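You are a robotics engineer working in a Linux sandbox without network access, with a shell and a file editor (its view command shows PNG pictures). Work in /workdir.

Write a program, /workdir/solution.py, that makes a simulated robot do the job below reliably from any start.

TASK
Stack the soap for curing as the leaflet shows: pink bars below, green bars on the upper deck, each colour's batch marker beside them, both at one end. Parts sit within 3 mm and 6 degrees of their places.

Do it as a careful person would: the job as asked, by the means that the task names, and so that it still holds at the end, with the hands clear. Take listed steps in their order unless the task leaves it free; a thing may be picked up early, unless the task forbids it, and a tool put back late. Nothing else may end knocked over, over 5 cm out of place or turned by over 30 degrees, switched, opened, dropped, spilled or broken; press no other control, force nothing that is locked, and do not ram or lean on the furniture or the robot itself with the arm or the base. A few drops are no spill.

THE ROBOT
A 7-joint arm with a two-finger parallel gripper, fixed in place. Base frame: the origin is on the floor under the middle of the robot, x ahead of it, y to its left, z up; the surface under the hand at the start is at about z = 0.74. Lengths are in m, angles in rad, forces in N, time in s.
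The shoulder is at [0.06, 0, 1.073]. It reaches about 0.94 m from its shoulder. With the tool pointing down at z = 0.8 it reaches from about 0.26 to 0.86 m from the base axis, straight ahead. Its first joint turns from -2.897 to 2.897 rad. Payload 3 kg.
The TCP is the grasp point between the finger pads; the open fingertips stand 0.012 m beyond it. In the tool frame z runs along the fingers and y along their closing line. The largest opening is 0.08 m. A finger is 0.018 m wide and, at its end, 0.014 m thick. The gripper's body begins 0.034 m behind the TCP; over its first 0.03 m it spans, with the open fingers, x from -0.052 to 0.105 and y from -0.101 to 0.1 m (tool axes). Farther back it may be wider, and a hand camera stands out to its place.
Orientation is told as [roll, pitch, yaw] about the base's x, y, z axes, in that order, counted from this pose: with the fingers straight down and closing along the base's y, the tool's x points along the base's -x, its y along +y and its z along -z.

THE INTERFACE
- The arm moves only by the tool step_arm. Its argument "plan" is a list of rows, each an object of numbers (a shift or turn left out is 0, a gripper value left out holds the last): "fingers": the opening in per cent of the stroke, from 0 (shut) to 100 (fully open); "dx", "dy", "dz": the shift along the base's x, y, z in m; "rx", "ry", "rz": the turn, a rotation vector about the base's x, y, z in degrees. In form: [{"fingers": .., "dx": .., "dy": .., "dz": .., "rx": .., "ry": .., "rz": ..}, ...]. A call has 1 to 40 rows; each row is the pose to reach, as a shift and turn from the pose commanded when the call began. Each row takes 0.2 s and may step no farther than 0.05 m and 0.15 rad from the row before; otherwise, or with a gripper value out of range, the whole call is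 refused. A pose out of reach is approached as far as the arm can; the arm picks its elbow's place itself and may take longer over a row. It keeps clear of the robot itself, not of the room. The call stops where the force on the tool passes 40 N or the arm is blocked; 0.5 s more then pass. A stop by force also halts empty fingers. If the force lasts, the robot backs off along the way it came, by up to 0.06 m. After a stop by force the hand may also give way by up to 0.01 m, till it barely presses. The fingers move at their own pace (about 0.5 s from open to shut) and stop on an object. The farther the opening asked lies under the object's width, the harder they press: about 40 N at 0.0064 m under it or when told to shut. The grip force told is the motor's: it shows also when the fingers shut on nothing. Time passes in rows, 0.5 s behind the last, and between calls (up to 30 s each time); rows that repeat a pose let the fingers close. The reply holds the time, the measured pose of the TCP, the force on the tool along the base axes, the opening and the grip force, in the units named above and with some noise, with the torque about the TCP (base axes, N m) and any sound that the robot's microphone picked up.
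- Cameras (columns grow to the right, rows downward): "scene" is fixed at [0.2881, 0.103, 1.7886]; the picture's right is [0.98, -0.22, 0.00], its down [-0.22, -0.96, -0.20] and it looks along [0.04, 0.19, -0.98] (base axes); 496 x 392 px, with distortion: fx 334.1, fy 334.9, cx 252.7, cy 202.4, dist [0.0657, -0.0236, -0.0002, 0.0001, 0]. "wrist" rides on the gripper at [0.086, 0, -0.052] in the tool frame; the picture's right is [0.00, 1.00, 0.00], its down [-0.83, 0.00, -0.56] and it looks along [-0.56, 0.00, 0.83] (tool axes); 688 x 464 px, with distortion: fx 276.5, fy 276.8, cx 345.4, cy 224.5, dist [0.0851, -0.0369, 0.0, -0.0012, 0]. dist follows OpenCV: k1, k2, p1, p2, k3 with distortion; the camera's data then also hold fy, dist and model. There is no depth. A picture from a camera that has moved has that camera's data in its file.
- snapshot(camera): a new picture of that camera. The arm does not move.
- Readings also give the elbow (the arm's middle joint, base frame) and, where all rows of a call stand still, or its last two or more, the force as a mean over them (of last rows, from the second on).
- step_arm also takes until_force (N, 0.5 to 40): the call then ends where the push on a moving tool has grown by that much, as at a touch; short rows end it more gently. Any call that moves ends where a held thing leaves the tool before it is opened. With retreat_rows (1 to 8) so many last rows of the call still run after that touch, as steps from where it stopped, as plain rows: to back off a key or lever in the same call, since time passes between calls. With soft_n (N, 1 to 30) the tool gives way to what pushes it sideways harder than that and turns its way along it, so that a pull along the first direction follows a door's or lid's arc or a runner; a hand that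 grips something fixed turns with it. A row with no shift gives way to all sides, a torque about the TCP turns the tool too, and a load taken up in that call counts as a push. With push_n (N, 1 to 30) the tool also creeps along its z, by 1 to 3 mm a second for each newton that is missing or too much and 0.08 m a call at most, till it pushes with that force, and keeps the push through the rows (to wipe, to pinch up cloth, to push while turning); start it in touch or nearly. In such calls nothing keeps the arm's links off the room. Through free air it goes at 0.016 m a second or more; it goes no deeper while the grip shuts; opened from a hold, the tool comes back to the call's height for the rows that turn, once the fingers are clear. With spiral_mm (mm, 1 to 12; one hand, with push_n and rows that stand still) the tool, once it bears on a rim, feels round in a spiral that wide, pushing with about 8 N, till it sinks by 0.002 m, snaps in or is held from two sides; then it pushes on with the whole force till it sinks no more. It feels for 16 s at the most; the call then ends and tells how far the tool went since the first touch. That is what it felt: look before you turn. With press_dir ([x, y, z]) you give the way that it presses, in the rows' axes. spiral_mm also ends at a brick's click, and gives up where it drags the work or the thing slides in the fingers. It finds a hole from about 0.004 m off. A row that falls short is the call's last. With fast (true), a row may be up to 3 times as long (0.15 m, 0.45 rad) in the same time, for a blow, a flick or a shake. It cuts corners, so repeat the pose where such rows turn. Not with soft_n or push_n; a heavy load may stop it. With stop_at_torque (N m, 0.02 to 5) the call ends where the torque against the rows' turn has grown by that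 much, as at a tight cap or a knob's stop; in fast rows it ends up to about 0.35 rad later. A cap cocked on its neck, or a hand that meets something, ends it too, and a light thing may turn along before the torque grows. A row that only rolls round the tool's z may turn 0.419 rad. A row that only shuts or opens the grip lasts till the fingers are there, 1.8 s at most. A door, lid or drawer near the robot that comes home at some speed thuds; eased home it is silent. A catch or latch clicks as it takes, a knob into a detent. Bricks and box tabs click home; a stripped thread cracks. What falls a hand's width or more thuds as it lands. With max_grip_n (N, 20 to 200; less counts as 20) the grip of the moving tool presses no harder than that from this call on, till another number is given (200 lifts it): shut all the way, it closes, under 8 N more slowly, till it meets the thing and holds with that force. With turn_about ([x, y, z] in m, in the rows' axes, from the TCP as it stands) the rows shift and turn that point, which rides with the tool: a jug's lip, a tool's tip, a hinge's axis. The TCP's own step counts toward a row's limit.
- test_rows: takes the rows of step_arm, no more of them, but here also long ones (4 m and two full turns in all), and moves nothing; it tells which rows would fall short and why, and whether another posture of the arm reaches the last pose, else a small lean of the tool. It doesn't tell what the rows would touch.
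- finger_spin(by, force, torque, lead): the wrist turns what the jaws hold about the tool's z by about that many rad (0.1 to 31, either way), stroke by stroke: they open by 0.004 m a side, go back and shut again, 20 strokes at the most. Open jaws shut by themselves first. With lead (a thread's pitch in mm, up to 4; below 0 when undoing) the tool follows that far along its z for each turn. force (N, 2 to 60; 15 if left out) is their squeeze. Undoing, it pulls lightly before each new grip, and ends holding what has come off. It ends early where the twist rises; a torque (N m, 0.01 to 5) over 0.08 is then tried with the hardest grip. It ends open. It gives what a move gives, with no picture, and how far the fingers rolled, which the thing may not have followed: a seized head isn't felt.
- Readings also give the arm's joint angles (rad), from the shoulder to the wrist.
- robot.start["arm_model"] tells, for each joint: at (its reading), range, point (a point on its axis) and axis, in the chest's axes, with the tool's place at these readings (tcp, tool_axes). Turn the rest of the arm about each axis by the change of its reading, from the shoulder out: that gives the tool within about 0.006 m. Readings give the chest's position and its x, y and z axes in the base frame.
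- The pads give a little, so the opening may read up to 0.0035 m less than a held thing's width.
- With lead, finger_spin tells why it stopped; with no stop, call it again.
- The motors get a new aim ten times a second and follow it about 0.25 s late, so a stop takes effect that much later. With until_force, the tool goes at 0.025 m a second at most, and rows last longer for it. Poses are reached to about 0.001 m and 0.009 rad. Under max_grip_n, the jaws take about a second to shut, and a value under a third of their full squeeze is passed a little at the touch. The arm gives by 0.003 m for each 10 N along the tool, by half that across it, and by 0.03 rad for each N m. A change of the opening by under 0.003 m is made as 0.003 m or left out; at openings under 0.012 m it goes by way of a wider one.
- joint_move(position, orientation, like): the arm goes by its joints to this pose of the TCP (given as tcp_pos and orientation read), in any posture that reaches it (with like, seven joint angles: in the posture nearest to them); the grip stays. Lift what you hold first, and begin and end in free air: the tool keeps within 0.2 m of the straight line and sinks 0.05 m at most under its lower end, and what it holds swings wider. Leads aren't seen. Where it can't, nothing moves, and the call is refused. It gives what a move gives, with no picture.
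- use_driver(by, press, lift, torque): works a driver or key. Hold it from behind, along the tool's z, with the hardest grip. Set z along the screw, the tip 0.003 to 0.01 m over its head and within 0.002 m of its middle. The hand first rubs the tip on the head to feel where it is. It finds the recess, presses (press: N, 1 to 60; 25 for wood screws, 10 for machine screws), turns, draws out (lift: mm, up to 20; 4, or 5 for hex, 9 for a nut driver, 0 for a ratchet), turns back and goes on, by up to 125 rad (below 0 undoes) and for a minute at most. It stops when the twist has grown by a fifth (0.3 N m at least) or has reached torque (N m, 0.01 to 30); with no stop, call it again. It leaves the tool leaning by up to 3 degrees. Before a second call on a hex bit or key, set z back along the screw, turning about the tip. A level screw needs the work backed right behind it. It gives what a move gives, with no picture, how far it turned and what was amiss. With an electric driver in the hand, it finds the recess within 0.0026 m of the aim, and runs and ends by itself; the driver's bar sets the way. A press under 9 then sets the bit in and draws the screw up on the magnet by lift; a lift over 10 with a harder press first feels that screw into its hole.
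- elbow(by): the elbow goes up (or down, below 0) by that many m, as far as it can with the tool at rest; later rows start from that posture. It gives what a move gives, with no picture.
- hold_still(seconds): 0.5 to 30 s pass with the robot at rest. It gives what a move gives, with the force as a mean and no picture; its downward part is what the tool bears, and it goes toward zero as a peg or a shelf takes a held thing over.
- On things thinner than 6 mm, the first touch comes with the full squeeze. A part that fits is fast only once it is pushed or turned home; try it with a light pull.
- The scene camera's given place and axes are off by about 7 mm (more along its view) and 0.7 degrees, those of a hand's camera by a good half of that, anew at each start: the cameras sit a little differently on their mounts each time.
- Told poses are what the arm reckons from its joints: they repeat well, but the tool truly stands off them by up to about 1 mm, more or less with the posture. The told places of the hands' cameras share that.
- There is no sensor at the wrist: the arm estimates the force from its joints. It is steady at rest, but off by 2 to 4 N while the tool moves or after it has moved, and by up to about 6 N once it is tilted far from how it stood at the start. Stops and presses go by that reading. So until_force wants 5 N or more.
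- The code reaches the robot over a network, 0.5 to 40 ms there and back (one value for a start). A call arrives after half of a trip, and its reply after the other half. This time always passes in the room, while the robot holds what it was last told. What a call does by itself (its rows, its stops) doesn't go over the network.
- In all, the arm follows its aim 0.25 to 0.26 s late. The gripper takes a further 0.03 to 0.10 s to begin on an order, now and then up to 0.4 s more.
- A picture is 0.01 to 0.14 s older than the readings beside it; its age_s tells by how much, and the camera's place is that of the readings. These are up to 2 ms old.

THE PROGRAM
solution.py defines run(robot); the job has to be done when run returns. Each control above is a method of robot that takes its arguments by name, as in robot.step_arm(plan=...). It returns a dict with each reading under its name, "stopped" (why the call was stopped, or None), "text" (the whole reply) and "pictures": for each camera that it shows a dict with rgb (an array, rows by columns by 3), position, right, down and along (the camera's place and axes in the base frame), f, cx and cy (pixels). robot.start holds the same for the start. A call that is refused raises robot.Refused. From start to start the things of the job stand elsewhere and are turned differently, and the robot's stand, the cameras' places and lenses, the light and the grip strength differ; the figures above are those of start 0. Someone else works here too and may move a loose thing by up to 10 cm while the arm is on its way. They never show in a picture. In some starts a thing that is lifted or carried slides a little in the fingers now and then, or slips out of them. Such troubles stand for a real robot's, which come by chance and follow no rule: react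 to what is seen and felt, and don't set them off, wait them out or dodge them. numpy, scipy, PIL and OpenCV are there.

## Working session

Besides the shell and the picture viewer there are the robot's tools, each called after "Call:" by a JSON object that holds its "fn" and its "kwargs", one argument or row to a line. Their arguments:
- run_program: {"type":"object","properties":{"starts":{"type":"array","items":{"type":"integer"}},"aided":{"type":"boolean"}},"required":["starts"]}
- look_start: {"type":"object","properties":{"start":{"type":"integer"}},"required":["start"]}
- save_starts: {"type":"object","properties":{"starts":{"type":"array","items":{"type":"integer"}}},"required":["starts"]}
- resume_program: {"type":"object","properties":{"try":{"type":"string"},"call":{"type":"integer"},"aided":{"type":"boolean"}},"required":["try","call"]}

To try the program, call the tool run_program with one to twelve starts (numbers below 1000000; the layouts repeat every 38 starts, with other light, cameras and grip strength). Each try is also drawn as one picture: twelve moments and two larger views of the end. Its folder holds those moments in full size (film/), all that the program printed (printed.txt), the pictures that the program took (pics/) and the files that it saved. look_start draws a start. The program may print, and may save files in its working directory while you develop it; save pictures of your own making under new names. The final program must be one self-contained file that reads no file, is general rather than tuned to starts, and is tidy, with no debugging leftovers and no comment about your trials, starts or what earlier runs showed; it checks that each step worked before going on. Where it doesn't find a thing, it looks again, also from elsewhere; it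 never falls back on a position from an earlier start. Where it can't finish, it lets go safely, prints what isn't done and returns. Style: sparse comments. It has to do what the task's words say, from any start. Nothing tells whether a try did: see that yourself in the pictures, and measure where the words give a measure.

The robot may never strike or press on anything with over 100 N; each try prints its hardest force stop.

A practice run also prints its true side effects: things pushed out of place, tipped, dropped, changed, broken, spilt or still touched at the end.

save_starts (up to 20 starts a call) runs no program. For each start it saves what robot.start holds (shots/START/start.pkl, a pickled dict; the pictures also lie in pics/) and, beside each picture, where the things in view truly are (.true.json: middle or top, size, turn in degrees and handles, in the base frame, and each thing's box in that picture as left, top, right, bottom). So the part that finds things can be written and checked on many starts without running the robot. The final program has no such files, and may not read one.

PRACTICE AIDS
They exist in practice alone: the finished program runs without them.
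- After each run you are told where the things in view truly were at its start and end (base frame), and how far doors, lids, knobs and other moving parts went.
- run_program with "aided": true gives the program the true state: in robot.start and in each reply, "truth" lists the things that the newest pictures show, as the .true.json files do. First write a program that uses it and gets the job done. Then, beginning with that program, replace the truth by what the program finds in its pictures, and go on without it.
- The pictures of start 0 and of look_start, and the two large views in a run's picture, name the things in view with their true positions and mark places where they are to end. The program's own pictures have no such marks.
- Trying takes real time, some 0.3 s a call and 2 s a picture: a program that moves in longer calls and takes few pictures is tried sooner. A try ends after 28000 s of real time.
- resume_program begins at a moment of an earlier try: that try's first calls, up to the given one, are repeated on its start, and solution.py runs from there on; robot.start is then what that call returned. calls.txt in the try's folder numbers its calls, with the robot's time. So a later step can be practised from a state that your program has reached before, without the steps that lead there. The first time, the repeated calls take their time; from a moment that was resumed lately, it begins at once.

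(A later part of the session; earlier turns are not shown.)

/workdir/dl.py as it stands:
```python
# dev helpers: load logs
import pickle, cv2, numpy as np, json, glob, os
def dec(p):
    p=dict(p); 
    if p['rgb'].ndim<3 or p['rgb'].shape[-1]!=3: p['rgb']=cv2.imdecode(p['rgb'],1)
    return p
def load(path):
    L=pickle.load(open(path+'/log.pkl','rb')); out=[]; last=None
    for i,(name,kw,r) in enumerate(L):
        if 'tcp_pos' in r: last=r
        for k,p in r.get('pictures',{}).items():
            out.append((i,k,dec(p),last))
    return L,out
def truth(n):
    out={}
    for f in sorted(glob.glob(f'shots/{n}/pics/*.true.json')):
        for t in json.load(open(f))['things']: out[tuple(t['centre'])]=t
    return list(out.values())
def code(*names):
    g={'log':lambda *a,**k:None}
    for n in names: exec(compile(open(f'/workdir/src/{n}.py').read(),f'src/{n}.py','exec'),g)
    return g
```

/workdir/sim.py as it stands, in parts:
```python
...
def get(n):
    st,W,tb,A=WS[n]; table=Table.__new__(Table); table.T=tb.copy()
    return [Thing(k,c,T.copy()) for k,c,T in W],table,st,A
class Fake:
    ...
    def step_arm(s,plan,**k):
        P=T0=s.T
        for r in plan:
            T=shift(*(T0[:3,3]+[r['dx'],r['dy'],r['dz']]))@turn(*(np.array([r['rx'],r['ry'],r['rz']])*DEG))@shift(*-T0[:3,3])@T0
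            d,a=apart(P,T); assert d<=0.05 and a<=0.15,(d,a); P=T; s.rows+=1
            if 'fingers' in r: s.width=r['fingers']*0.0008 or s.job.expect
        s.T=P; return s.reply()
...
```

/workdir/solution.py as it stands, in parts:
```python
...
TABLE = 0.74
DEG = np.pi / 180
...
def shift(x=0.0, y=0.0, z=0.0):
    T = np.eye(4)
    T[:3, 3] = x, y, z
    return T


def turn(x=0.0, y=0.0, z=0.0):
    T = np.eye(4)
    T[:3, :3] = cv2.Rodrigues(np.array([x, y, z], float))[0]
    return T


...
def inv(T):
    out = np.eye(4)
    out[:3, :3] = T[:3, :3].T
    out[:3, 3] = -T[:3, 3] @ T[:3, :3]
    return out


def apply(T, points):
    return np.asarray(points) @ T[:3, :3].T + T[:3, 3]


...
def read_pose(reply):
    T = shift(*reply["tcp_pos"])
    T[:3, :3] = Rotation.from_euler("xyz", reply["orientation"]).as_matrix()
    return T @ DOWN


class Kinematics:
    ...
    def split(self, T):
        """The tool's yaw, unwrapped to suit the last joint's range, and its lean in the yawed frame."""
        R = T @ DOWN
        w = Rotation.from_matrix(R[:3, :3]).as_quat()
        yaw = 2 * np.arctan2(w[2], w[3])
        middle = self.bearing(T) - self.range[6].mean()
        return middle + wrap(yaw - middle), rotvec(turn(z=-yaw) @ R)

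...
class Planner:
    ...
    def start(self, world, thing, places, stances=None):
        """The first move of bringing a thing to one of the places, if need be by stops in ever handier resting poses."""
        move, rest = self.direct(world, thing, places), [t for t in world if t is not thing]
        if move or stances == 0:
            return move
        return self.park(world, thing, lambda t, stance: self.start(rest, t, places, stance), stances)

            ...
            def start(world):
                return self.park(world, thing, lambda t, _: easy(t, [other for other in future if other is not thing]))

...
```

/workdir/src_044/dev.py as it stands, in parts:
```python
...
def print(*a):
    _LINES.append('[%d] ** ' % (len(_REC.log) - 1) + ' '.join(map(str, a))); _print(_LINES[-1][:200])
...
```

```bash
cd /workdir && sed -n 1268,1336p solution.py; sed -n 225,330p solution.py
```

```text
        top = met[:, 2].max(initial=0)
        if top > z + overlap:
            behind = met[:, 0].min() - tips[tips[:, 2] < top + 0.002, 0].max() - RUN_UP
            yield shift(behind) @ T, 0.006 / (top - z) + 50 * abs(aside) + 0.5 * (yaw % 90 > 0)


def tips_over(cloud, R):
    """Poses of the turned tool for drawing a flat-topped cloud along x, with their costs."""
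    tips = apply(R, FINGERTIPS)
    lowest = tips[tips[:, 2] < tips[:, 2].min() + 0.001].mean(0)
    for x, y in itertools.product(either(0, 0.35, 0.7), either(0, 0.6)):
        yield shift(*(cloud.max(0) * (x, y, 1) + (0, 0, RUN_UP) - lowest)) @ R, abs(x - 0.35) + abs(y)


class Space:
    """The free room among things, above the table and before the wall behind it."""

    def __init__(self, things, table, kinematics, barred=()):
        self.things, self.clouds = things, [t.cloud for t in things]
        self.bounds = np.array([(c.min(0), c.max(0)) for c in self.clouds]).reshape(-1, 2, 3)
        self.table, self.kinematics, self.barred = table, kinematics, barred
        self.rated = {}
        self.relief, cloud = np.full((200, 200), TABLE + 0.007), np.vstack(self.clouds)
        np.maximum.at(self.relief, self.cells(cloud), cloud[:, 2])

    def cells(self, points):
        index = ((points - self.table.T[:3, 3]) / 0.008 + 100).astype(int).clip(0, 199)
        return index[..., 0], index[..., 1]

    def near(self, points, reach):
        low, high = points.min(0) - reach, points.max(0) + reach
        met = ((self.bounds[:, 0] < high) & (self.bounds[:, 1] > low)).all(1)
        cloud = np.vstack([c for c, m in zip(self.clouds, met) if m] + [np.zeros(3)])
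        return cloud[cloud[:, 2] > low[2]]

    def gaps(self, T, boxes, floor=TABLE):
        corners = apply(T, boxes[:, np.arange(3), CORNERS])
        lowest = corners[..., 2].min(1)
        to_wall = self.table.half[1] + 0.015 - apply(inv(self.table.T), corners)[..., 1].max(1)
        return np.min([box_gaps(apply(inv(T), self.near(corners.reshape(-1, 3), AMPLE)), boxes), lowest - floor, to_wall], 0)

    def reaches(self, T):
        """Whether the arm can take this pose with its forearm and wrist clear."""
        posture = self.kinematics.solve(T)
        if posture is None or any(d < 0.02 and a < 0.25 for d, a in (apart(T, B) for B in self.barred)):
            return False
        joints, axes = posture
        balls = [(joints[5] - s * axes[4], 0.08) for s in (0, 0.08, 0.16, 0.24, 0.32)] + [(joints[6], 0.07)]
        # The forearm bulges to one side.
        balls += [(joints[5] - s * axes[4] + 0.08 * axes[5], 0.066) for s in (0, 0.06, 0.12, 0.17)]
        return all(p[2] - r > TABLE and (norm(self.near(p[None], r) - p) > r).all() for p, r in balls)

    def room(self, T, width, thing, least=TIGHT):
        """The room left when coming down to a tool pose round a thing, and the opening that leaves most."""
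        body, own, room = hand_boxes(0)[BODY], thing.cloud[::2], AMPLE
        poses = [backed(T, rise) for rise in (0, 0.015, 0.035, 0.06)]
        for P in poses:
            room = min(room, self.gaps(P, body).min())
            if room < least:
                return room, None
        room = min(room, *(box_gaps(apply(inv(P), own), body).min() + 0.003 for P in poses[:3]))
        spare, extra = max((min(e / 2, *(self.gaps(P, hand_boxes(width + e)[FINGERS]).min() for P in poses[:3])), e)
                           for e in (min(0.016, 0.08 - width), 0.010, 0.0045))
        return min(room, spare + 0.003), width + extra

    def rate(self, T, width, thing):
        """The cost of the narrowness round a tool pose, inf where the hand can't go there, and the opening to use."""
        key = (np.round(T, 4) + 0).tobytes(), width
        if key not in self.rated:
                   box(both(0.142), (s * 0.018, s * 0.032), (-0.014, -SLOT_DEPTH))]
    return Shape(solids, 0.005, HOLES)


# A rack's origin is the middle of its top; every other origin is the middle of the foot, with x across the thickness.
LOW_PEG = lathe((0.003, 0), (0.005, 0.003), (0.005, PEG))
SHAPES = {
    "bar": Shape([box(both(0.013), both(0.044), (0, 0.0655))]
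                 + [Solid([rectangle(both(0.012), both(0.004, y), 0.0655), rectangle(both(0.0118), both(0.0015, y), 0.0675)])
                    for y in RIDGES]),
    "marker": Shape([box(both(0.006), both(0.022), (0.021, 0.051)), lathe((0.009, PEG), (0.009, 0.021)), LOW_PEG], 0.0015),
    "post": Shape([lathe((0.009, PEG), (0.009, PEG + POST_BODY)), LOW_PEG,
                   lathe((0.005, PEG + POST_BODY), (0.005, 0.118), (0.003, 0.121))]),
    "base": rack_shape(),
    "deck": rack_shape(),
    "holder": Shape([box(both(0.0675), both(0.020), (0, HOLDER_HEIGHT))], 0.004),
    "leaflet": Shape([Solid([rectangle(both(0.212), (0, 0.195), 0), rectangle(both(0.212), (0.140, 0.144), 0.266)])], 0.008),
}
SHAPES["leaflet"].cloud = SHAPES["leaflet"].cloud * (1.03, 1.03, 1.06) - (0, 0.006, 0)


def label(kind, colour):
    return f"{colour} {kind}" if kind in ("bar", "marker") else kind


class Thing:
    def __init__(self, kind, colour, T):
        self.kind, self.colour, self.T = kind, colour, T
        self.shape = SHAPES[kind]
        self.place = self.pose = None
        self.strayed = self.awry = False

    def __str__(self):
        return label(self.kind, self.colour)

    @property
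    def centre(self):
        return apply(self.T, self.shape.centre)

    @property
    def upright(self):
        return self.T[2, 2] > 0.97

    @property
    def flat(self):
        return self.kind == "bar" and abs(self.T[2, 0]) > 0.99

    @property
    def cloud(self):
        return apply(self.T, self.shape.cloud)

    @property
    def sort(self):
        return self.kind, self.colour

    @property
    def done(self):
        return self.place is not None and self.place.wants == self.sort

    def at(self, T):
        return Thing(self.kind, self.colour, T)

    def entry(self, eye, rays):
        out = np.full(len(rays), np.inf)
        to = self.centre - eye
        near = to @ to - (rays @ to) ** 2 / (rays ** 2).sum(1) < self.shape.radius ** 2
        if near.any():
            eye, rays = apply(inv(self.T), eye), rays[near] @ self.T[:3, :3]
            out[near] = np.min([s.entry(eye, rays) for s in self.shape.solids], 0)
        return out

    def distance(self, points):
        return self.shape.distance(apply(inv(self.T), points))

    def overlaps(self, other):
        if norm(self.centre - other.centre) > self.shape.radius + other.shape.radius:
            return False
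        return any((a.distance(apply(b.T, b.shape.body)) < -0.001).mean() > 0.04 for a, b in ((self, other), (other, self)))


def finger_solids(opening):
    """Both fingers as the hand camera sees them, slightly enlarged, in the tool frame."""
    levels = ((-0.045, 0.008, 0.027), (-0.022, 0.008, 0.027), (-0.007, 0, 0.0155), (0.0105, 0, 0.0155))
    solids = []
    for s in (-1, 1):
        rings = [rectangle(both(0.0105), (s * (opening / 2 + a - 0.0012), s * (opening / 2 + b)), z) for z, a, b in levels]
        solids += [Solid(rings[k:k + 2]) for k in range(3)]
    return solids


FINGERS, BODY = slice(10), slice(10, None)


def hand_boxes(opening):
    """The gripper as boxes in the tool frame (rows of x, y and z spans): its FINGERS, then its BODY."""
    w = opening / 2
    steps = ((0, 0.0145, -0.007, 0.012), (0, 0.0163, -0.0105, -0.007), (0, 0.0182, -0.013, -0.0105),
             (0.003, 0.021, -0.018, -0.013), (0.005, 0.026, -0.036, -0.018))
    fingers = [(both(0.009), sorted((s * (w + a), s * (w + b))), (z0, z1)) for s in (-1, 1) for a, b, z0, z1 in steps]
    return np.array(fingers + [
        (both(0.021), both(0.102), (-0.065, -0.034)), (both(0.032), both(0.104), (-0.130, -0.065)),
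        ((-0.053, -0.02), both(0.020), (-0.088, -0.038)), ((0.068, 0.108), both(0.018), (-0.082, -0.038)),
        ((0.02, 0.08), both(0.008), (-0.120, -0.060)), (both(0.05), both(0.05), (-0.300, -0.105)),
        (both(0.045), both(0.095), (-0.165, -0.130))])
```

```bash
cd /workdir && python - <<'E'
import glob,re,collections
C=collections.Counter()
for f in sorted(glob.glob('runs/*/log.txt')):
    n=int(f.split('/')[1][:3])
    if n<20: continue
    L=open(f).read().splitlines()
    for i,l in enumerate(L):
        m=re.match(r'\[\d+\] grip (\w+) marker width=([\d.]+).*lean=([\d.]+) at=\((.*)\)',l)
        if m:
            w=float(m[2]); at=m[4]; fail='grip on the' in ' '.join(L[i+1:i+3])
            C[('face' if w<20 else 'edge', at, 'FAIL' if fail else 'ok')]+=1
            if fail: print(f,l[:150])
for k in sorted(C): print(k,C[k])
E
cat > /tmp/probe.py <<'E'
import numpy as np
from scipy.spatial.transform import Rotation
def show(tag, r):
    t=[x for x in r.get("truth",[]) if "pink batch" in str(x)]
    print(tag, r["tcp_pos"], np.round(np.degrees(r["orientation"]),1), "w", r["width"], "F", r.get("finger_force"), t[:1])
def run(robot):
    show("start", robot.start)
    r=robot.snapshot(camera="wrist"); print([x for x in r.get("truth",[]) if "pink batch" in str(x)][:1])
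    r=robot.step_arm(plan=[{"fingers":0}]); show("shut", r)
    r=robot.snapshot(camera="wrist"); print([x for x in r.get("truth",[]) if "pink batch" in str(x)][:1])
E
cp /tmp/probe.py solution.py
```

```text
runs/020_start130/log.txt [285] grip pink marker width=0.00 off=(-0.6 -1.0 0.4) r=(-0.1 -0.2 -0.2) lean=10.00 at=(0.0 0.0 34.0)
runs/031_start168/log.txt [179] grip pink marker width=0.00 off=(0.1 0.0 0.1) r=(0.0 -0.2 -0.3) lean=33.93 at=(0.0 11.0 43.0)
('edge', '-8.0 0.0 30.0', 'ok') 1
('edge', '-8.0 0.0 34.0', 'ok') 12
('edge', '-8.0 0.0 40.0', 'ok') 1
('edge', '-8.0 0.0 46.0', 'ok') 8
('edge', '-9.0 0.0 25.5', 'ok') 3
('edge', '-9.0 0.0 27.0', 'ok') 6
('edge', '-9.0 0.0 34.0', 'ok') 15
('edge', '-9.0 0.0 40.0', 'ok') 39
('edge', '-9.0 0.0 46.0', 'ok') 6
('edge', '0.0 0.0 34.0', 'ok') 71
('edge', '0.0 0.0 40.0', 'ok') 18
('edge', '0.0 0.0 46.0', 'ok') 20
('edge', '8.0 0.0 30.0', 'ok') 1
('edge', '8.0 0.0 34.0', 'ok') 4
('edge', '8.0 0.0 40.0', 'ok') 2
('edge', '8.0 0.0 46.0', 'ok') 5
('edge', '9.0 0.0 27.0', 'ok') 8
('edge', '9.0 0.0 34.0', 'ok') 3
('edge', '9.0 0.0 40.0', 'ok') 2
('edge', '9.0 0.0 46.0', 'ok') 4
('face', '0.0 -11.0 43.0', 'ok') 6
('face', '0.0 -19.0 43.0', 'ok') 2
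('face', '0.0 0.0 34.0', 'FAIL') 1
('face', '0.0 0.0 38.0', 'ok') 65
('face', '0.0 0.0 43.0', 'ok') 10
('face', '0.0 11.0 43.0', 'FAIL') 1
('face', '0.0 11.0 43.0', 'ok') 14
('face', '0.0 19.0 43.0', 'ok') 21
```

Call:
{"fn": "resume_program", "kwargs": {
  "try": "045_start424",
  "call": 221,
  "aided": true
}}

```text
start 424: the program ran to its end; ended at 410 s after 3 calls; force stops 0; side effects: none; picture: runs/047_start424/film.png
truly, at the start (base frame, m): rack base middle [0.504, 0.511, 0.754], turned -50.0 degrees; upper deck middle [0.36, 0.369, 0.749], turned -53.0 degrees; rack post middle [0.366, 0.694, 0.804], turned 45.0 degrees; rack post middle [0.332, 0.728, 0.804], turned 45.0 degrees; rack post middle [0.687, 0.373, 0.804], turned 45.0 degrees; rack post middle [0.721, 0.339, 0.804], turned 45.0 degrees; pink soap bar middle [0.194, 0.5, 0.773], turned 42.0 degrees; pink soap bar middle [0.118, 0.613, 0.773], turned 26.0 degrees; pink soap bar middle [0.542, 0.159, 0.773], turned 38.0 degrees; pink soap bar middle [0.236, 0.652, 0.773], turned 29.0 degrees; pink soap bar middle [0.619, 0.309, 0.773], turned 50.0 degrees; pink soap bar middle [0.703, 0.208, 0.773], turned 52.0 degrees; pink batch marker middle [0.372, 0.822, 0.765], turned -90.0 degrees; green soap bar middle [0.158, 0.567, 0.773], turned 39.0 degrees; green soap bar middle [0.483, 0.194, 0.773], turned 50.0 degrees; green soap bar middle [0.605, 0.115, 0.773], turned -90.0 degrees
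truly, at the end (base frame, m): rack base middle [0.504, 0.511, 0.754], turned -50.0 degrees; upper deck middle [0.36, 0.369, 0.749], turned -53.0 degrees; rack post middle [0.366, 0.694, 0.804], turned 45.0 degrees; rack post middle [0.487, 0.268, 0.806], turned -6.0 degrees; rack post middle [0.687, 0.373, 0.804], turned 45.0 degrees; rack post middle [0.721, 0.339, 0.804], turned 45.0 degrees; pink soap bar middle [0.489, 0.53, 0.793], turned 40.0 degrees; pink soap bar middle [0.43, 0.601, 0.793], turned 40.0 degrees; pink soap bar middle [0.519, 0.493, 0.793], turned 40.0 degrees; pink soap bar middle [0.461, 0.564, 0.793], turned 42.0 degrees; pink soap bar middle [0.578, 0.422, 0.793], turned 40.0 degrees; pink soap bar middle [0.547, 0.459, 0.793], turned 39.0 degrees; pink batch marker middle [0.405, 0.874, 0.748], turned 121.0 degrees; green soap bar middle [0.158, 0.567, 0.773], turned 39.0 degrees; green soap bar middle [0.225, 0.652, 0.773], turned 90.0 degrees; green soap bar middle [0.605, 0.115, 0.773], turned -90.0 degrees
start [0.372, 0.8123, 0.7829] [  0.  -30.1  48.8] w 0.0679 F 0.0 [{'name': 'pink batch marker', 'centre': [0.372, 0.822, 0.765], 'size': [0.044, 0.018, 0.051], 'yaw': -90.0, 'tilt': 0, 'foot_top_z': [0.74, 0.791]}]
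[{'name': 'pink batch marker', 'centre': [0.372, 0.822, 0.765], 'size': [0.044, 0.018, 0.051], 'yaw': -90.0, 'tilt': 0, 'foot_top_z': [0.74, 0.791]}]
shut [0.372, 0.8124, 0.783] [  0.  -30.1  48.8] w 0.0 F 28.3 [{'name': 'pink batch marker', 'centre': [0.405, 0.874, 0.748], 'size': [0.044, 0.018, 0.051], 'yaw': 121.0, 'tilt': 95, 'foot_top_z': [0.737, 0.759]}]
[{'name': 'pink batch marker', 'centre': [0.405, 0.874, 0.748], 'size': [0.044, 0.018, 0.051], 'yaw': 121.0, 'tilt': 95, 'foot_top_z': [0.737, 0.759]}]
```

```bash
cd /workdir && cp solution_044.py solution.py; ls runs/047_start424/pics; python - <<'E'
import cv2,numpy as np,glob
f=sorted(glob.glob('/workdir/runs/047_start424/pics/*_wrist.png'))
print(f)
ims=[cv2.imread(x) for x in f][-3:]
cv2.imwrite('/tmp/m.png',np.hstack([ims[0],ims[-1]]))
E
```

```text
260_wrist.json
260_wrist.png
262_wrist.json
262_wrist.png
['/workdir/runs/047_start424/pics/260_wrist.png', '/workdir/runs/047_start424/pics/262_wrist.png']
```

View /tmp/m.png

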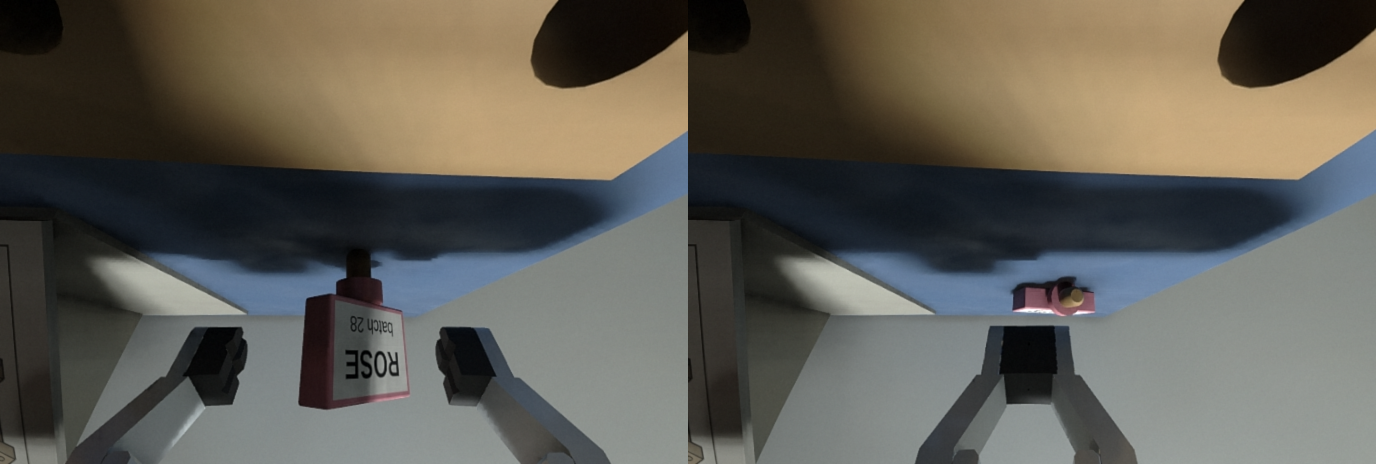

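```bash
cd /workdir && cat > /tmp/probe.py <<'E'
import numpy as np
def mark(r):
    return [(x["centre"],x["yaw"],x["tilt"]) for x in r.get("truth",[]) if "pink batch" in str(x)][:1]
def run(robot):
    w=robot.start["width"]
    rows=[{"fingers":float(x/0.0008)} for x in np.arange(w-0.004,0.0115,-0.004)]
    r=robot.step_arm(plan=rows+[{"fingers":0}]); print(len(rows),"rows; width",r["width"],r["finger_force"],r["stopped"])
    print(mark(robot.snapshot(camera="wrist")))
E
cp /tmp/probe.py solution.py; sed -n 1,60p phys.py | cut -c1-170
```

```text
# settle a dry world, optionally with a pushing hand
import mujoco, numpy as np
from sim import *
def quat(T): x,y,z,w=Rotation.from_matrix(T[:3,:3]).as_quat(); return f'{w} {x} {y} {z}'
def vec(v): return ' '.join(map(str,v))
B=lambda b:f'<geom type="box" pos="{vec(b.mean(1))}" size="{vec((b[:,1]-b[:,0])/2)}"/>'
def geoms(kind):
    Cy=lambda r,a,b:f'<geom type="cylinder" pos="0 0 {(a+b)/2}" size="{r} {(b-a)/2}" condim="6"/>'
    if kind=='bar': return B(np.array([both(.013),both(.044),(0,.066)]))
    if kind=='post': return Cy(.009,.013,.108)+Cy(.0045,0,.121)
    if kind=='marker': return B(SHAPES[kind].boxes[0])+Cy(.009,.013,.021)+Cy(.0045,0,.013)
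    if kind=='leaflet': return '<geom type="mesh" mesh="leaf"/>'
    return ''.join(B(b) for b in SHAPES[kind].boxes)
def settle(j,tool=None,way=None):
    W=[t for t in j.things if t is not j.held]; table=j.planner.table
    free=[t for t in W if not t.done and (t.kind=='bar' and (tool is not None or any(not o.upright and norm(o.centre-t.centre)<.1 for o in W)) or t.kind in('post','marker
    if not free: return []
    xml=f'<mujoco><option timestep="0.002" cone="elliptic" impratio="3"/><default><geom friction="0.6 0.005 0.0003" solref="0.006 1" density="900"/></default><asset><mesh
    xml+=f'<body pos="{vec(table.T[:3,3])}" quat="{quat(table.T)}"><geom type="box" pos="0 0 -0.02" size="{vec(table.half)} 0.02"/></body>'
    for t in free+[t for t in W if t not in free]: xml+=f'<body pos="{vec(t.T[:3,3])}" quat="{quat(t.T)}">'+'<freejoint/>'*(t in free)+geoms(t.kind)+'</body>'
    if tool is not None: xml+=f'<body mocap="true" pos="{vec(tool[:3,3])}" quat="{quat(tool)}">'+''.join(B(b) for b in hand_boxes(0)[:11])+'</body>'
    m=mujoco.MjModel.from_xml_string(xml+'</worldbody></mujoco>'); d=mujoco.MjData(m)
    if tool is not None:
        n=int(norm(way)/0.04/0.002)
        for k in range(n):
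            d.mocap_pos[0]=tool[:3,3]+way*k/n; mujoco.mj_step(m,d)
            if k>50 and abs(d.qfrc_constraint).max()>10: break
        d.mocap_pos[0]=(0,0,3)
    mujoco.mj_step(m,d,500); moved=[]
    for q,t in zip(d.qpos.reshape(-1,7),free):
        P=shift(*q[:3]); P[:3,:3]=Rotation.from_quat(q[[4,5,6,3]]).as_matrix(); dd,aa=apart(P,t.T)
        if dd>0.003 or aa>0.06 and t.kind!='post':
            if t.kind=='post': P=P@turn(z=np.arctan2(P[2,1],P[2,0])+np.pi)
            t.T,t.place,t.strayed=P,None,True; moved.append(t)
    if any(t.T[2,3]<0.5 for t in W): raise Failure('FELL')
    return moved
def push(s,m):
    s.expect=0; dt=time.time()-s.t; s.t=time.time(); t=m.thing; T=t.T@m.tool; goal=m.goal; s.travel(backed(T,0.06),0); s.arm.move(goal@m.tool); s.moves+=1
    if t.flat: t.T=goal; settle(s)
    else: settle(s,T,m.way)
    e=apart(t.T,goal); s.out.append(f'{"PUSH" if m.freeing else "STIR"}{t.colour[0]}{t.kind[0].upper()}{1000*norm(m.way):.0f}'+(f'~{1000*e[0]:.0f}/{e[1]/DEG:.0f}' if e[0]
Dry.push=push
_put=Dry.put
def put(s,m):
    _put(s,m); s.out+=['~']*len(settle(s))
Dry.put=put
```

Call:
{"fn": "resume_program", "kwargs": {
  "try": "045_start424",
  "call": 221,
  "aided": true
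}}

```text
start 424: the program ran to its end; ended at 412 s after 2 calls; force stops 0; side effects: none; picture: runs/048_start424/film.png
truly, at the start (base frame, m): rack base middle [0.504, 0.511, 0.754], turned -50.0 degrees; upper deck middle [0.36, 0.369, 0.749], turned -53.0 degrees; rack post middle [0.366, 0.694, 0.804], turned 45.0 degrees; rack post middle [0.332, 0.728, 0.804], turned 45.0 degrees; rack post middle [0.687, 0.373, 0.804], turned 45.0 degrees; rack post middle [0.721, 0.339, 0.804], turned 45.0 degrees; pink soap bar middle [0.194, 0.5, 0.773], turned 42.0 degrees; pink soap bar middle [0.118, 0.613, 0.773], turned 26.0 degrees; pink soap bar middle [0.542, 0.159, 0.773], turned 38.0 degrees; pink soap bar middle [0.236, 0.652, 0.773], turned 29.0 degrees; pink soap bar middle [0.619, 0.309, 0.773], turned 50.0 degrees; pink soap bar middle [0.703, 0.208, 0.773], turned 52.0 degrees; pink batch marker middle [0.372, 0.822, 0.765], turned -90.0 degrees; green soap bar middle [0.158, 0.567, 0.773], turned 39.0 degrees; green soap bar middle [0.483, 0.194, 0.773], turned 50.0 degrees; green soap bar middle [0.605, 0.115, 0.773], turned -90.0 degrees
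truly, at the end (base frame, m): rack base middle [0.504, 0.511, 0.754], turned -50.0 degrees; upper deck middle [0.36, 0.369, 0.749], turned -53.0 degrees; rack post middle [0.366, 0.694, 0.804], turned 45.0 degrees; rack post middle [0.487, 0.268, 0.806], turned -6.0 degrees; rack post middle [0.687, 0.373, 0.804], turned 45.0 degrees; rack post middle [0.721, 0.339, 0.804], turned 45.0 degrees; pink soap bar middle [0.489, 0.53, 0.793], turned 40.0 degrees; pink soap bar middle [0.43, 0.601, 0.793], turned 40.0 degrees; pink soap bar middle [0.519, 0.493, 0.793], turned 40.0 degrees; pink soap bar middle [0.461, 0.564, 0.793], turned 42.0 degrees; pink soap bar middle [0.578, 0.422, 0.793], turned 40.0 degrees; pink soap bar middle [0.547, 0.459, 0.793], turned 39.0 degrees; pink batch marker middle [0.419, 0.841, 0.748], turned -39.0 degrees; green soap bar middle [0.158, 0.567, 0.773], turned 39.0 degrees; green soap bar middle [0.225, 0.652, 0.773], turned 90.0 degrees; green soap bar middle [0.605, 0.115, 0.773], turned -90.0 degrees
14 rows; width 0.0 27.5 None
[([0.419, 0.841, 0.748], -39.0, 95)]
```

```bash
cd /workdir && cp solution_044.py solution.py
```

```text
(no output)
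```

```bash
cd /workdir && cat > /tmp/tail.py <<'E'


def mark(r):
    return [(x["centre"],x["yaw"],x["tilt"]) for x in r.get("truth",[]) if "pink batch" in str(x)][:1]
def run(robot):
    T=read_pose(robot.start); c,yaw,_=mark(robot.start)[0]
    M=shift(c[0],c[1],TABLE)@turn(z=(yaw+90)*DEG)
    g=np.stack(np.meshgrid(np.linspace(-.006,.006,13),np.linspace(-.022,.022,89),np.linspace(.021,.051,61)),-1).reshape(-1,3)
    p=apply(inv(T)@M,g); p=p[(abs(p[:,0])<0.009)&(p[:,2]<0.012)]
    lo,hi=p[p[:,1].argmin()],p[p[:,1].argmax()]; print("first touches",np.round(1000*lo,1),np.round(1000*hi,1))
    d=T[:3,1]*(lo[1]+hi[1])/2
    robot.step_arm(plan=[dict(dx=float(d[0]),dy=float(d[1]),dz=float(d[2]))]*2)
    r=robot.step_arm(plan=[{"fingers":0}]); print("width",r["width"],r["finger_force"],r["stopped"])
    print(mark(robot.snapshot(camera="wrist")))
E
cat solution_044.py /tmp/tail.py > solution.py; sed -n 1,80p sim.py | cut -c1-220
```

```text
# dry run: real planner, routes and arm code on a perfect arm, no pictures
import sys,time
from dl import *
G=code('a_base','b_find','b_fit','b_detect','c_arm','d_plan','e_order','f_job'); globals().update(G)
WS=pickle.load(open('worlds.pkl','rb'))
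def get(n):
    st,W,tb,A=WS[n]; table=Table.__new__(Table); table.T=tb.copy()
    return [Thing(k,c,T.copy()) for k,c,T in W],table,st,A
class Fake:
    class Refused(Exception): pass
    def __init__(s,st,A): s.start=st; s.T=A; s.width=0.08; s.rows=0
    def reply(s): return dict(tcp_pos=s.T[:3,3].tolist(),orientation=Rotation.from_matrix((s.T@inv(DOWN))[:3,:3]).as_euler('xyz').tolist(),width=s.width,stopped=None,text='',force=[0,0,0],**{'joint angles':[0]*7})
    def step_arm(s,plan,**k):
        P=T0=s.T
        for r in plan:
            T=shift(*(T0[:3,3]+[r['dx'],r['dy'],r['dz']]))@turn(*(np.array([r['rx'],r['ry'],r['rz']])*DEG))@shift(*-T0[:3,3])@T0
            d,a=apart(P,T); assert d<=0.05 and a<=0.15,(d,a); P=T; s.rows+=1
            if 'fingers' in r: s.width=r['fingers']*0.0008 or s.job.expect
        s.T=P; return s.reply()
class Dry(Job):
    def __init__(s,W,table,st,A):
        s.robot=Fake(st,A); s.robot.job=s; s.arm=Arm(s.robot); s.arm.reply=s.robot.reply(); s.arm.aim=A; s.kinematics=s.arm.kinematics
        s.mount=shift(0.086,0,-0.052); s.mount[:3,:3]=np.array([[0,1,0],[-.829,0,-.559],[-.559,0,.829]]).T
        s.things=W; s.planner=Planner(W,table,s.kinematics); s.held=s.grasp=s.in_hand=None; s.arm.lift_elbow=lambda:None
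        s.moves,s.alarms,s.redone,s.setbacks=0,Counter(),Counter(),Counter(); s.begun=True; s.out=[]; s.t=time.time()
    def look(s):
        if s.held: s.held.T=s.arm.T@s.in_hand
    watch_load=look
    def first_survey(s): pass
    def tour(s,*a): return []
    def take_stock(s,views): return True
    def check(s,*a): pass
    def find_anew(s,t): t.place=None; t.awry=False
    def locate(s,*a): pass
    def inspect(s,thing):
        if not thing.done: thing.place=None
    def lower(s,move,offset):
        s.arm.move(move.goal@inv(s.in_hand)); return 0
    def push(s,m):
        s.expect=0; dt=time.time()-s.t; s.t=time.time(); s.out.append(f'PUSH{1000*norm(m.way):.0f}({dt:.0f}s)'); s.travel(backed(m.thing.T@m.tool,0.06),0); s.arm.move(m.goal@m.tool); m.thing.T=m.goal; s.moves+=1; s.rise(
    def pick(s,m):
        s.expect=m.grasp.width; t=m.thing; ln=lambda T:round(np.degrees(np.arccos(min(1,-T[2,2])))); l=(ln(t.T@m.grasp.before),ln(m.goal@m.grasp.after)); dt=time.time()-s.t; s.t=time.time()
        s.out.append((t.colour[0] if t.kind in('bar','marker') else '')+t.kind[0].upper()+(f'{m.cost:.0f}' if m.cost>3.5 else '')+(f'/{l[0]},{l[1]}' if sum(l)>22 else '')+('' if m.place.wants else '>'+getattr(m.place.sup
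        Job.pick(s,m)
_low=Space.low_route; LOW=[]
def low(s,A,B,o,load):
    t=time.time(); r=_low(s,A,B,o,load); LOW.append((r,time.time()-t,s,A,B,load)); return r
Space.low_route=low
def dry(W,table,st,A,quiet=False):
    LOW.clear(); j=Dry(W,table,st,A); G['print']=lambda *a:j.out.append('!'+a[0][:22]); t0=time.time()
    try: j.work(); ok=True
    except (Failure,Setback) as e: j.out.append('FAIL '+str(e)); ok=False
    out=[o for o in j.out if o not in('pB','gB','P','D','pM','gM')]
    return ok,f'{j.moves} moves {time.time()-t0:.0f}s {j.robot.rows} rows low {sum(bool(l[0]) for l in LOW)}/{len(LOW)} {np.mean([l[1] for l in LOW]):.1f}s n={np.mean([len(l[0]) for l in LOW if l[0]]):.0f} '+' '.join(out
if __name__=='__main__':
    for n in map(int,sys.argv[1:]): print(n,dry(*get(n))[1],flush=True)
```

Call:
{"fn": "resume_program", "kwargs": {
  "try": "045_start424",
  "call": 221,
  "aided": true
}}

```text
start 424: the program ran to its end; ended at 411 s after 3 calls; force stops 0; side effects: none; picture: runs/049_start424/film.png
truly, at the start (base frame, m): rack base middle [0.504, 0.511, 0.754], turned -50.0 degrees; upper deck middle [0.36, 0.369, 0.749], turned -53.0 degrees; rack post middle [0.366, 0.694, 0.804], turned 45.0 degrees; rack post middle [0.332, 0.728, 0.804], turned 45.0 degrees; rack post middle [0.687, 0.373, 0.804], turned 45.0 degrees; rack post middle [0.721, 0.339, 0.804], turned 45.0 degrees; pink soap bar middle [0.194, 0.5, 0.773], turned 42.0 degrees; pink soap bar middle [0.118, 0.613, 0.773], turned 26.0 degrees; pink soap bar middle [0.542, 0.159, 0.773], turned 38.0 degrees; pink soap bar middle [0.236, 0.652, 0.773], turned 29.0 degrees; pink soap bar middle [0.619, 0.309, 0.773], turned 50.0 degrees; pink soap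 bar middle [0.703, 0.208, 0.773], turned 52.0 degrees; pink batch marker middle [0.372, 0.822, 0.765], turned -90.0 degrees; green soap bar middle [0.158, 0.567, 0.773], turned 39.0 degrees; green soap bar middle [0.483, 0.194, 0.773], turned 50.0 degrees; green soap bar middle [0.605, 0.115, 0.773], turned -90.0 degrees
truly, at the end (base frame, m): rack base middle [0.504, 0.511, 0.754], turned -50.0 degrees; upper deck middle [0.36, 0.369, 0.749], turned -53.0 degrees; rack post middle [0.366, 0.694, 0.804], turned 45.0 degrees; rack post middle [0.487, 0.268, 0.806], turned -6.0 degrees; rack post middle [0.687, 0.373, 0.804], turned 45.0 degrees; rack post middle [0.721, 0.339, 0.804], turned 45.0 degrees; pink soap bar middle [0.489, 0.53, 0.793], turned 40.0 degrees; pink soap bar middle [0.43, 0.601, 0.793], turned 40.0 degrees; pink soap bar middle [0.519, 0.493, 0.793], turned 40.0 degrees; pink soap bar middle [0.461, 0.564, 0.793], turned 42.0 degrees; pink soap bar middle [0.578, 0.422, 0.793], turned 40.0 degrees; pink soap bar middle [0.547, 0.459, 0.793], turned 39.0 degrees; pink batch marker middle [0.403, 0.861, 0.762], turned -148.0 degrees; green soap bar middle [0.158, 0.567, 0.773], turned 39.0 degrees; green soap bar middle [0.225, 0.652, 0.773], turned 90.0 degrees; green soap bar middle [0.605, 0.115, 0.773], turned -90.0 degrees
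first touches [  8.8 -12.6   4.6] [-8.7 19.8 11.9]
width 0.0 27.4 None
[([0.403, 0.861, 0.762], -148.0, 90)]
```

```bash
cd /workdir && cp solution_044.py solution.py; grep -n "most = \|most=" -B2 -A6 src_016/d_plan.py src_031/d_plan.py | cut -c1-170 | head -30; grep -l "twist\|askew" t*.py m*.py gs.py 2>/dev/null | tr '\n' ' '
```

```text
t24.py t75.py t76.py gs.py 
```

```bash
cd /workdir && cat > /tmp/tail.py <<'E'


def mark(r):
    return [(x["centre"],x["yaw"],x["tilt"]) for x in r.get("truth",[]) if "pink batch" in str(x)][:1]
def run(robot):
    T=read_pose(robot.start); d=T[:3,1]*0.0036
    robot.step_arm(plan=[dict(dx=float(d[0]),dy=float(d[1]),dz=float(d[2]))]*2)
    for w in (44,40,36,32,28,24,20,16):
        r=robot.step_arm(plan=[{"fingers":w/0.8}]); print(w,r["width"],r["finger_force"],mark(robot.snapshot(camera="wrist")))
E
cat solution_044.py /tmp/tail.py > solution.py; cat dl.py | cut -c1-200; cat gs.py | cut -c1-220; cat t75.py t76.py | cut -c1-220
```

```text
# dev helpers: load logs
import pickle, cv2, numpy as np, json, glob, os
def dec(p):
    p=dict(p); 
    if p['rgb'].ndim<3 or p['rgb'].shape[-1]!=3: p['rgb']=cv2.imdecode(p['rgb'],1)
    return p
def load(path):
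    L=pickle.load(open(path+'/log.pkl','rb')); out=[]; last=None
    for i,(name,kw,r) in enumerate(L):
        if 'tcp_pos' in r: last=r
        for k,p in r.get('pictures',{}).items():
            out.append((i,k,dec(p),last))
    return L,out
def truth(n):
    out={}
    for f in sorted(glob.glob(f'shots/{n}/pics/*.true.json')):
        for t in json.load(open(f))['things']: out[tuple(t['centre'])]=t
    return list(out.values())
def code(*names):
    g={'log':lambda *a,**k:None}
    for n in names: exec(compile(open(f'/workdir/src/{n}.py').read(),f'src/{n}.py','exec'),g)
    return g
# closing the fingers on a standing marker, met askew
import mujoco
from phys import *
def build(mu):
    fb=hand_boxes(0)[:10]
    fing=lambda s,k:f'<body><joint name="f{k}" type="slide" axis="0 {s} 0" range="0 0.04" armature="0.1" damping="20"/>'+''.join(f'<geom type="box" pos="{vec(b.mean(1))}" size="{vec((b[:,1]-b[:,0])/2)}" friction="{mu if 
    xml=f'''<mujoco><option timestep="0.001" cone="elliptic" impratio="10" integrator="implicitfast"/><default><geom friction="0.6 0.005 0.0003" solref="0.005 1" density="700"/></default>
<asset><mesh name="peg" vertex="{vec(LOW_PEG.corners.ravel())}"/></asset><worldbody><geom type="plane" size="3 3 1"/>
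<body><freejoint/>{B(SHAPES["marker"].boxes[0])}<geom type="cylinder" pos="0 0 0.017" size="0.009 0.004"/><geom type="mesh" mesh="peg"/></body>
<body name="hand" gravcomp="1">{fing(-1,0)}{fing(1,1)}</body></worldbody><contact><exclude body1="world" body2="hand"/></contact>
<equality><joint joint1="f0" joint2="f1" solref="0.003 1"/></equality><actuator><position joint="f0" kp="6000" forcerange="-40 40"/><position joint="f1" kp="6000" forcerange="-40 40"/></actuator></mujoco>'''
    return mujoco.MjModel.from_xml_string(xml)
MS=[build(mu) for mu in (0.7,1.0,1.5)]
def close(before,after,width,opening,rng,speed=0.08,noise=0.0008):
    m=MS[rng.integers(3)]; d=mujoco.MjData(m); h=m.body('hand').id
    T=shift(*rng.normal(0,noise,3))@turn(z=rng.normal(0,2.5*DEG))@before
    m.body_pos[h]=T[:3,3]; m.body_quat[h]=np.roll(Rotation.from_matrix(T[:3,:3]).as_quat(),1); d.qpos[7:9]=opening/2
    for k in range(int((opening/2/speed+0.3)/0.002)):
        d.ctrl[:]=max(0,opening/2-speed*k*0.002); mujoco.mj_step(m,d,2)
    q=d.qpos; P=shift(*q[:3]); P[:3,:3]=Rotation.from_quat(q[[4,5,6,3]]).as_matrix()
    E=inv(T)@P@after
    return abs(q[7]+q[8]-width)<0.003,E[:3,3],rotvec(E)
def rate(y,z,pitch,twist,roll,n=12,**k):
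    rng=np.random.default_rng(1); across,down=shift(0,y,z)@turn(z=90*DEG),DOWN@turn(y=pitch*DEG)
    before=across@turn(z=twist*DEG)@turn(x=roll*DEG)@down; span=2*abs(apply(inv(before),SHAPES['marker'].solids[0].corners)[:,1]).max()
    R=[close(before,across@down,0.012,min(0.08,span+0.016),rng,**k) for _ in range(n)]
    good=[r for r in R if r[0]]
    return len(good)/n, np.mean([1000*norm(r[1]) for r in good] or [0]), np.mean([norm(r[2])/DEG for r in good] or [0])
if __name__=='__main__':
  for y,z in ((0,.038),(0,.043),(.011,.038),(.011,.043),(.019,.038),(.019,.043)):
    for pitch in (20,45):
      print('y,z,pitch',y,z,pitch)
      for roll in (0,16,-16,28,-28):
        print('  roll %3d'%roll,' | '.join('%.1f %2.0f %2.0f'%rate(y,z,pitch,tw,roll,n=8) for tw in (0,15,30,42,50)),flush=True)
from t52 import *
run,k,col=sys.argv[1],int(sys.argv[2]),sys.argv[3]
j=revive(run,k); t=[t for t in j.things if t.sort==('marker',col)][0]
sp=j.planner.space(j.things,t); ways=GRASPS['marker']
first=np.array([g.cost for g in ways])+sp.strain(t.T@np.array([g.before for g in ways]),t.centre)
n=0
for i in cheapest(first):
    g=ways[i]; T=t.T@g.before; c,o=sp.rate(T,g.span,t)
    if c<np.inf:
        R=inv(g.after)@g.before
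        print('cost %.1f + %.1f'%(first[i],c),'w',g.width,'at',np.round(1000*g.after[:3,3]),'lean %.0f'%np.degrees(np.arccos(-T[2,2])),'pitch %.0f'%np.degrees(np.arccos(-g.after[2,2])),'twist %.0f'%np.degrees(np.arccos(a
        if n>40: break
from t52 import *
run,k,col=sys.argv[1],int(sys.argv[2]),sys.argv[3]
j=revive(run,k); t=[t for t in j.things if t.sort==('marker',col)][0]
L=[x for x in j.things if x.kind=='leaflet'][0]
print('marker in leaflet frame',np.round(apply(inv(L.T),t.centre),3),'heading',np.degrees(heading(inv(L.T)@t.T)),'shoulder',np.round(apply(inv(L.T),j.kinematics.shoulder),3))
for name,W in (('all',j.things),('few',[x for x in j.things if x.kind in('leaflet','base','deck','holder') or x is t])):
  sp=j.planner.space(W,t); out=[]; why=Counter()
  for yaw,width in ((90,.012),(-90,.012),(0,.044),(180,.044)):
    for y in either(0,0.011,0.019) if width<0.02 else (0,):
      for z in (0.038,0.043):
        for pitch in range(-75,76,5):
          for twist in either(0,10,20,30,42,50) if width<0.02 else either(0,10,20):
            for roll in either(0,8,16):
              before=shift(0,y,z)@turn(z=yaw*DEG)@turn(z=twist*DEG)@turn(x=roll*DEG)@DOWN@turn(y=pitch*DEG)
              T=t.T@before
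              if j.kinematics.slack(T)<0.001: why['slack']+=1; continue
              span=2*abs(apply(inv(before),SHAPES['marker'].solids[0].corners)[:,1]).max()
              if span>0.075: continue
              room,op=sp.room(T,span,t)
              if room<TIGHT: why['room']+=1; continue
              if not sp.reaches(T): why['reach' if j.kinematics.solve(T) is None else 'arm']+=1; continue
              if not sp.reaches(backed(T,0.08)): why['back']+=1; continue
              out.append((abs(twist)/20+(roll/11)**2+(pitch/32)**2+100*abs(y),width,yaw,y,z,pitch,twist,roll,round(room,4),round(float(j.kinematics.slack(T)),3)))
  print(name,why,len(out))
  for o in sorted(out)[:15]: print(np.round(o,3).tolist())
```

Call:
{"fn": "resume_program", "kwargs": {
  "try": "045_start424",
  "call": 221,
  "aided": true
}}

```text
start 424: the program ran to its end; ended at 418 s after 17 calls; force stops 0; side effects: none; picture: runs/050_start424/film.png
truly, at the start (base frame, m): rack base middle [0.504, 0.511, 0.754], turned -50.0 degrees; upper deck middle [0.36, 0.369, 0.749], turned -53.0 degrees; rack post middle [0.366, 0.694, 0.804], turned 45.0 degrees; rack post middle [0.332, 0.728, 0.804], turned 45.0 degrees; rack post middle [0.687, 0.373, 0.804], turned 45.0 degrees; rack post middle [0.721, 0.339, 0.804], turned 45.0 degrees; pink soap bar middle [0.194, 0.5, 0.773], turned 42.0 degrees; pink soap bar middle [0.118, 0.613, 0.773], turned 26.0 degrees; pink soap bar middle [0.542, 0.159, 0.773], turned 38.0 degrees; pink soap bar middle [0.236, 0.652, 0.773], turned 29.0 degrees; pink soap bar middle [0.619, 0.309, 0.773], turned 50.0 degrees; pink soap bar middle [0.703, 0.208, 0.773], turned 52.0 degrees; pink batch marker middle [0.372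, 0.822, 0.765], turned -90.0 degrees; green soap bar middle [0.158, 0.567, 0.773], turned 39.0 degrees; green soap bar middle [0.483, 0.194, 0.773], turned 50.0 degrees; green soap bar middle [0.605, 0.115, 0.773], turned -90.0 degrees
truly, at the end (base frame, m): rack base middle [0.504, 0.511, 0.754], turned -50.0 degrees; upper deck middle [0.36, 0.369, 0.749], turned -53.0 degrees; rack post middle [0.366, 0.694, 0.804], turned 45.0 degrees; rack post middle [0.487, 0.268, 0.806], turned -6.0 degrees; rack post middle [0.687, 0.373, 0.804], turned 45.0 degrees; rack post middle [0.721, 0.339, 0.804], turned 45.0 degrees; pink soap bar middle [0.489, 0.53, 0.793], turned 40.0 degrees; pink soap bar middle [0.43, 0.601, 0.793], turned 40.0 degrees; pink soap bar middle [0.519, 0.493, 0.793], turned 40.0 degrees; pink soap bar middle [0.461, 0.564, 0.793], turned 42.0 degrees; pink soap bar middle [0.578, 0.422, 0.793], turned 40.0 degrees; pink soap bar middle [0.547, 0.459, 0.793], turned 39.0 degrees; pink batch marker middle [0.387, 0.861, 0.762], turned -119.0 degrees; green soap bar middle [0.158, 0.567, 0.773], turned 39.0 degrees; green soap bar middle [0.225, 0.652, 0.773], turned 90.0 degrees; green soap bar middle [0.605, 0.115, 0.773], turned -90.0 degrees
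44 0.0438 0.1 [([0.372, 0.822, 0.765], -90.0, 0)]
40 0.0397 0.0 [([0.372, 0.822, 0.765], -90.0, 0)]
36 0.0357 0.0 [([0.372, 0.822, 0.765], -90.0, 0)]
32 0.0319 0.1 [([0.372, 0.823, 0.765], -92.0, 0)]
28 0.0278 0.0 [([0.387, 0.861, 0.762], -119.0, 90)]
24 0.0238 0.0 [([0.387, 0.861, 0.762], -119.0, 90)]
20 0.0197 0.1 [([0.387, 0.861, 0.762], -119.0, 90)]
16 0.0157 0.1 [([0.387, 0.861, 0.762], -119.0, 90)]
```

```bash
cd /workdir && cp solution_044.py solution.py; python - <<'E'
import cv2,numpy as np,glob
f=sorted(glob.glob('/workdir/runs/050_start424/pics/*_wrist.png'))
ims=[cv2.resize(cv2.imread(x)[220:440,220:480],None,fx=1.3,fy=1.3) for x in f][-8:]
cv2.imwrite('/tmp/m.png',np.vstack([np.hstack(ims[:4]),np.hstack(ims[4:])]))
E
```

```text
(no output)
```

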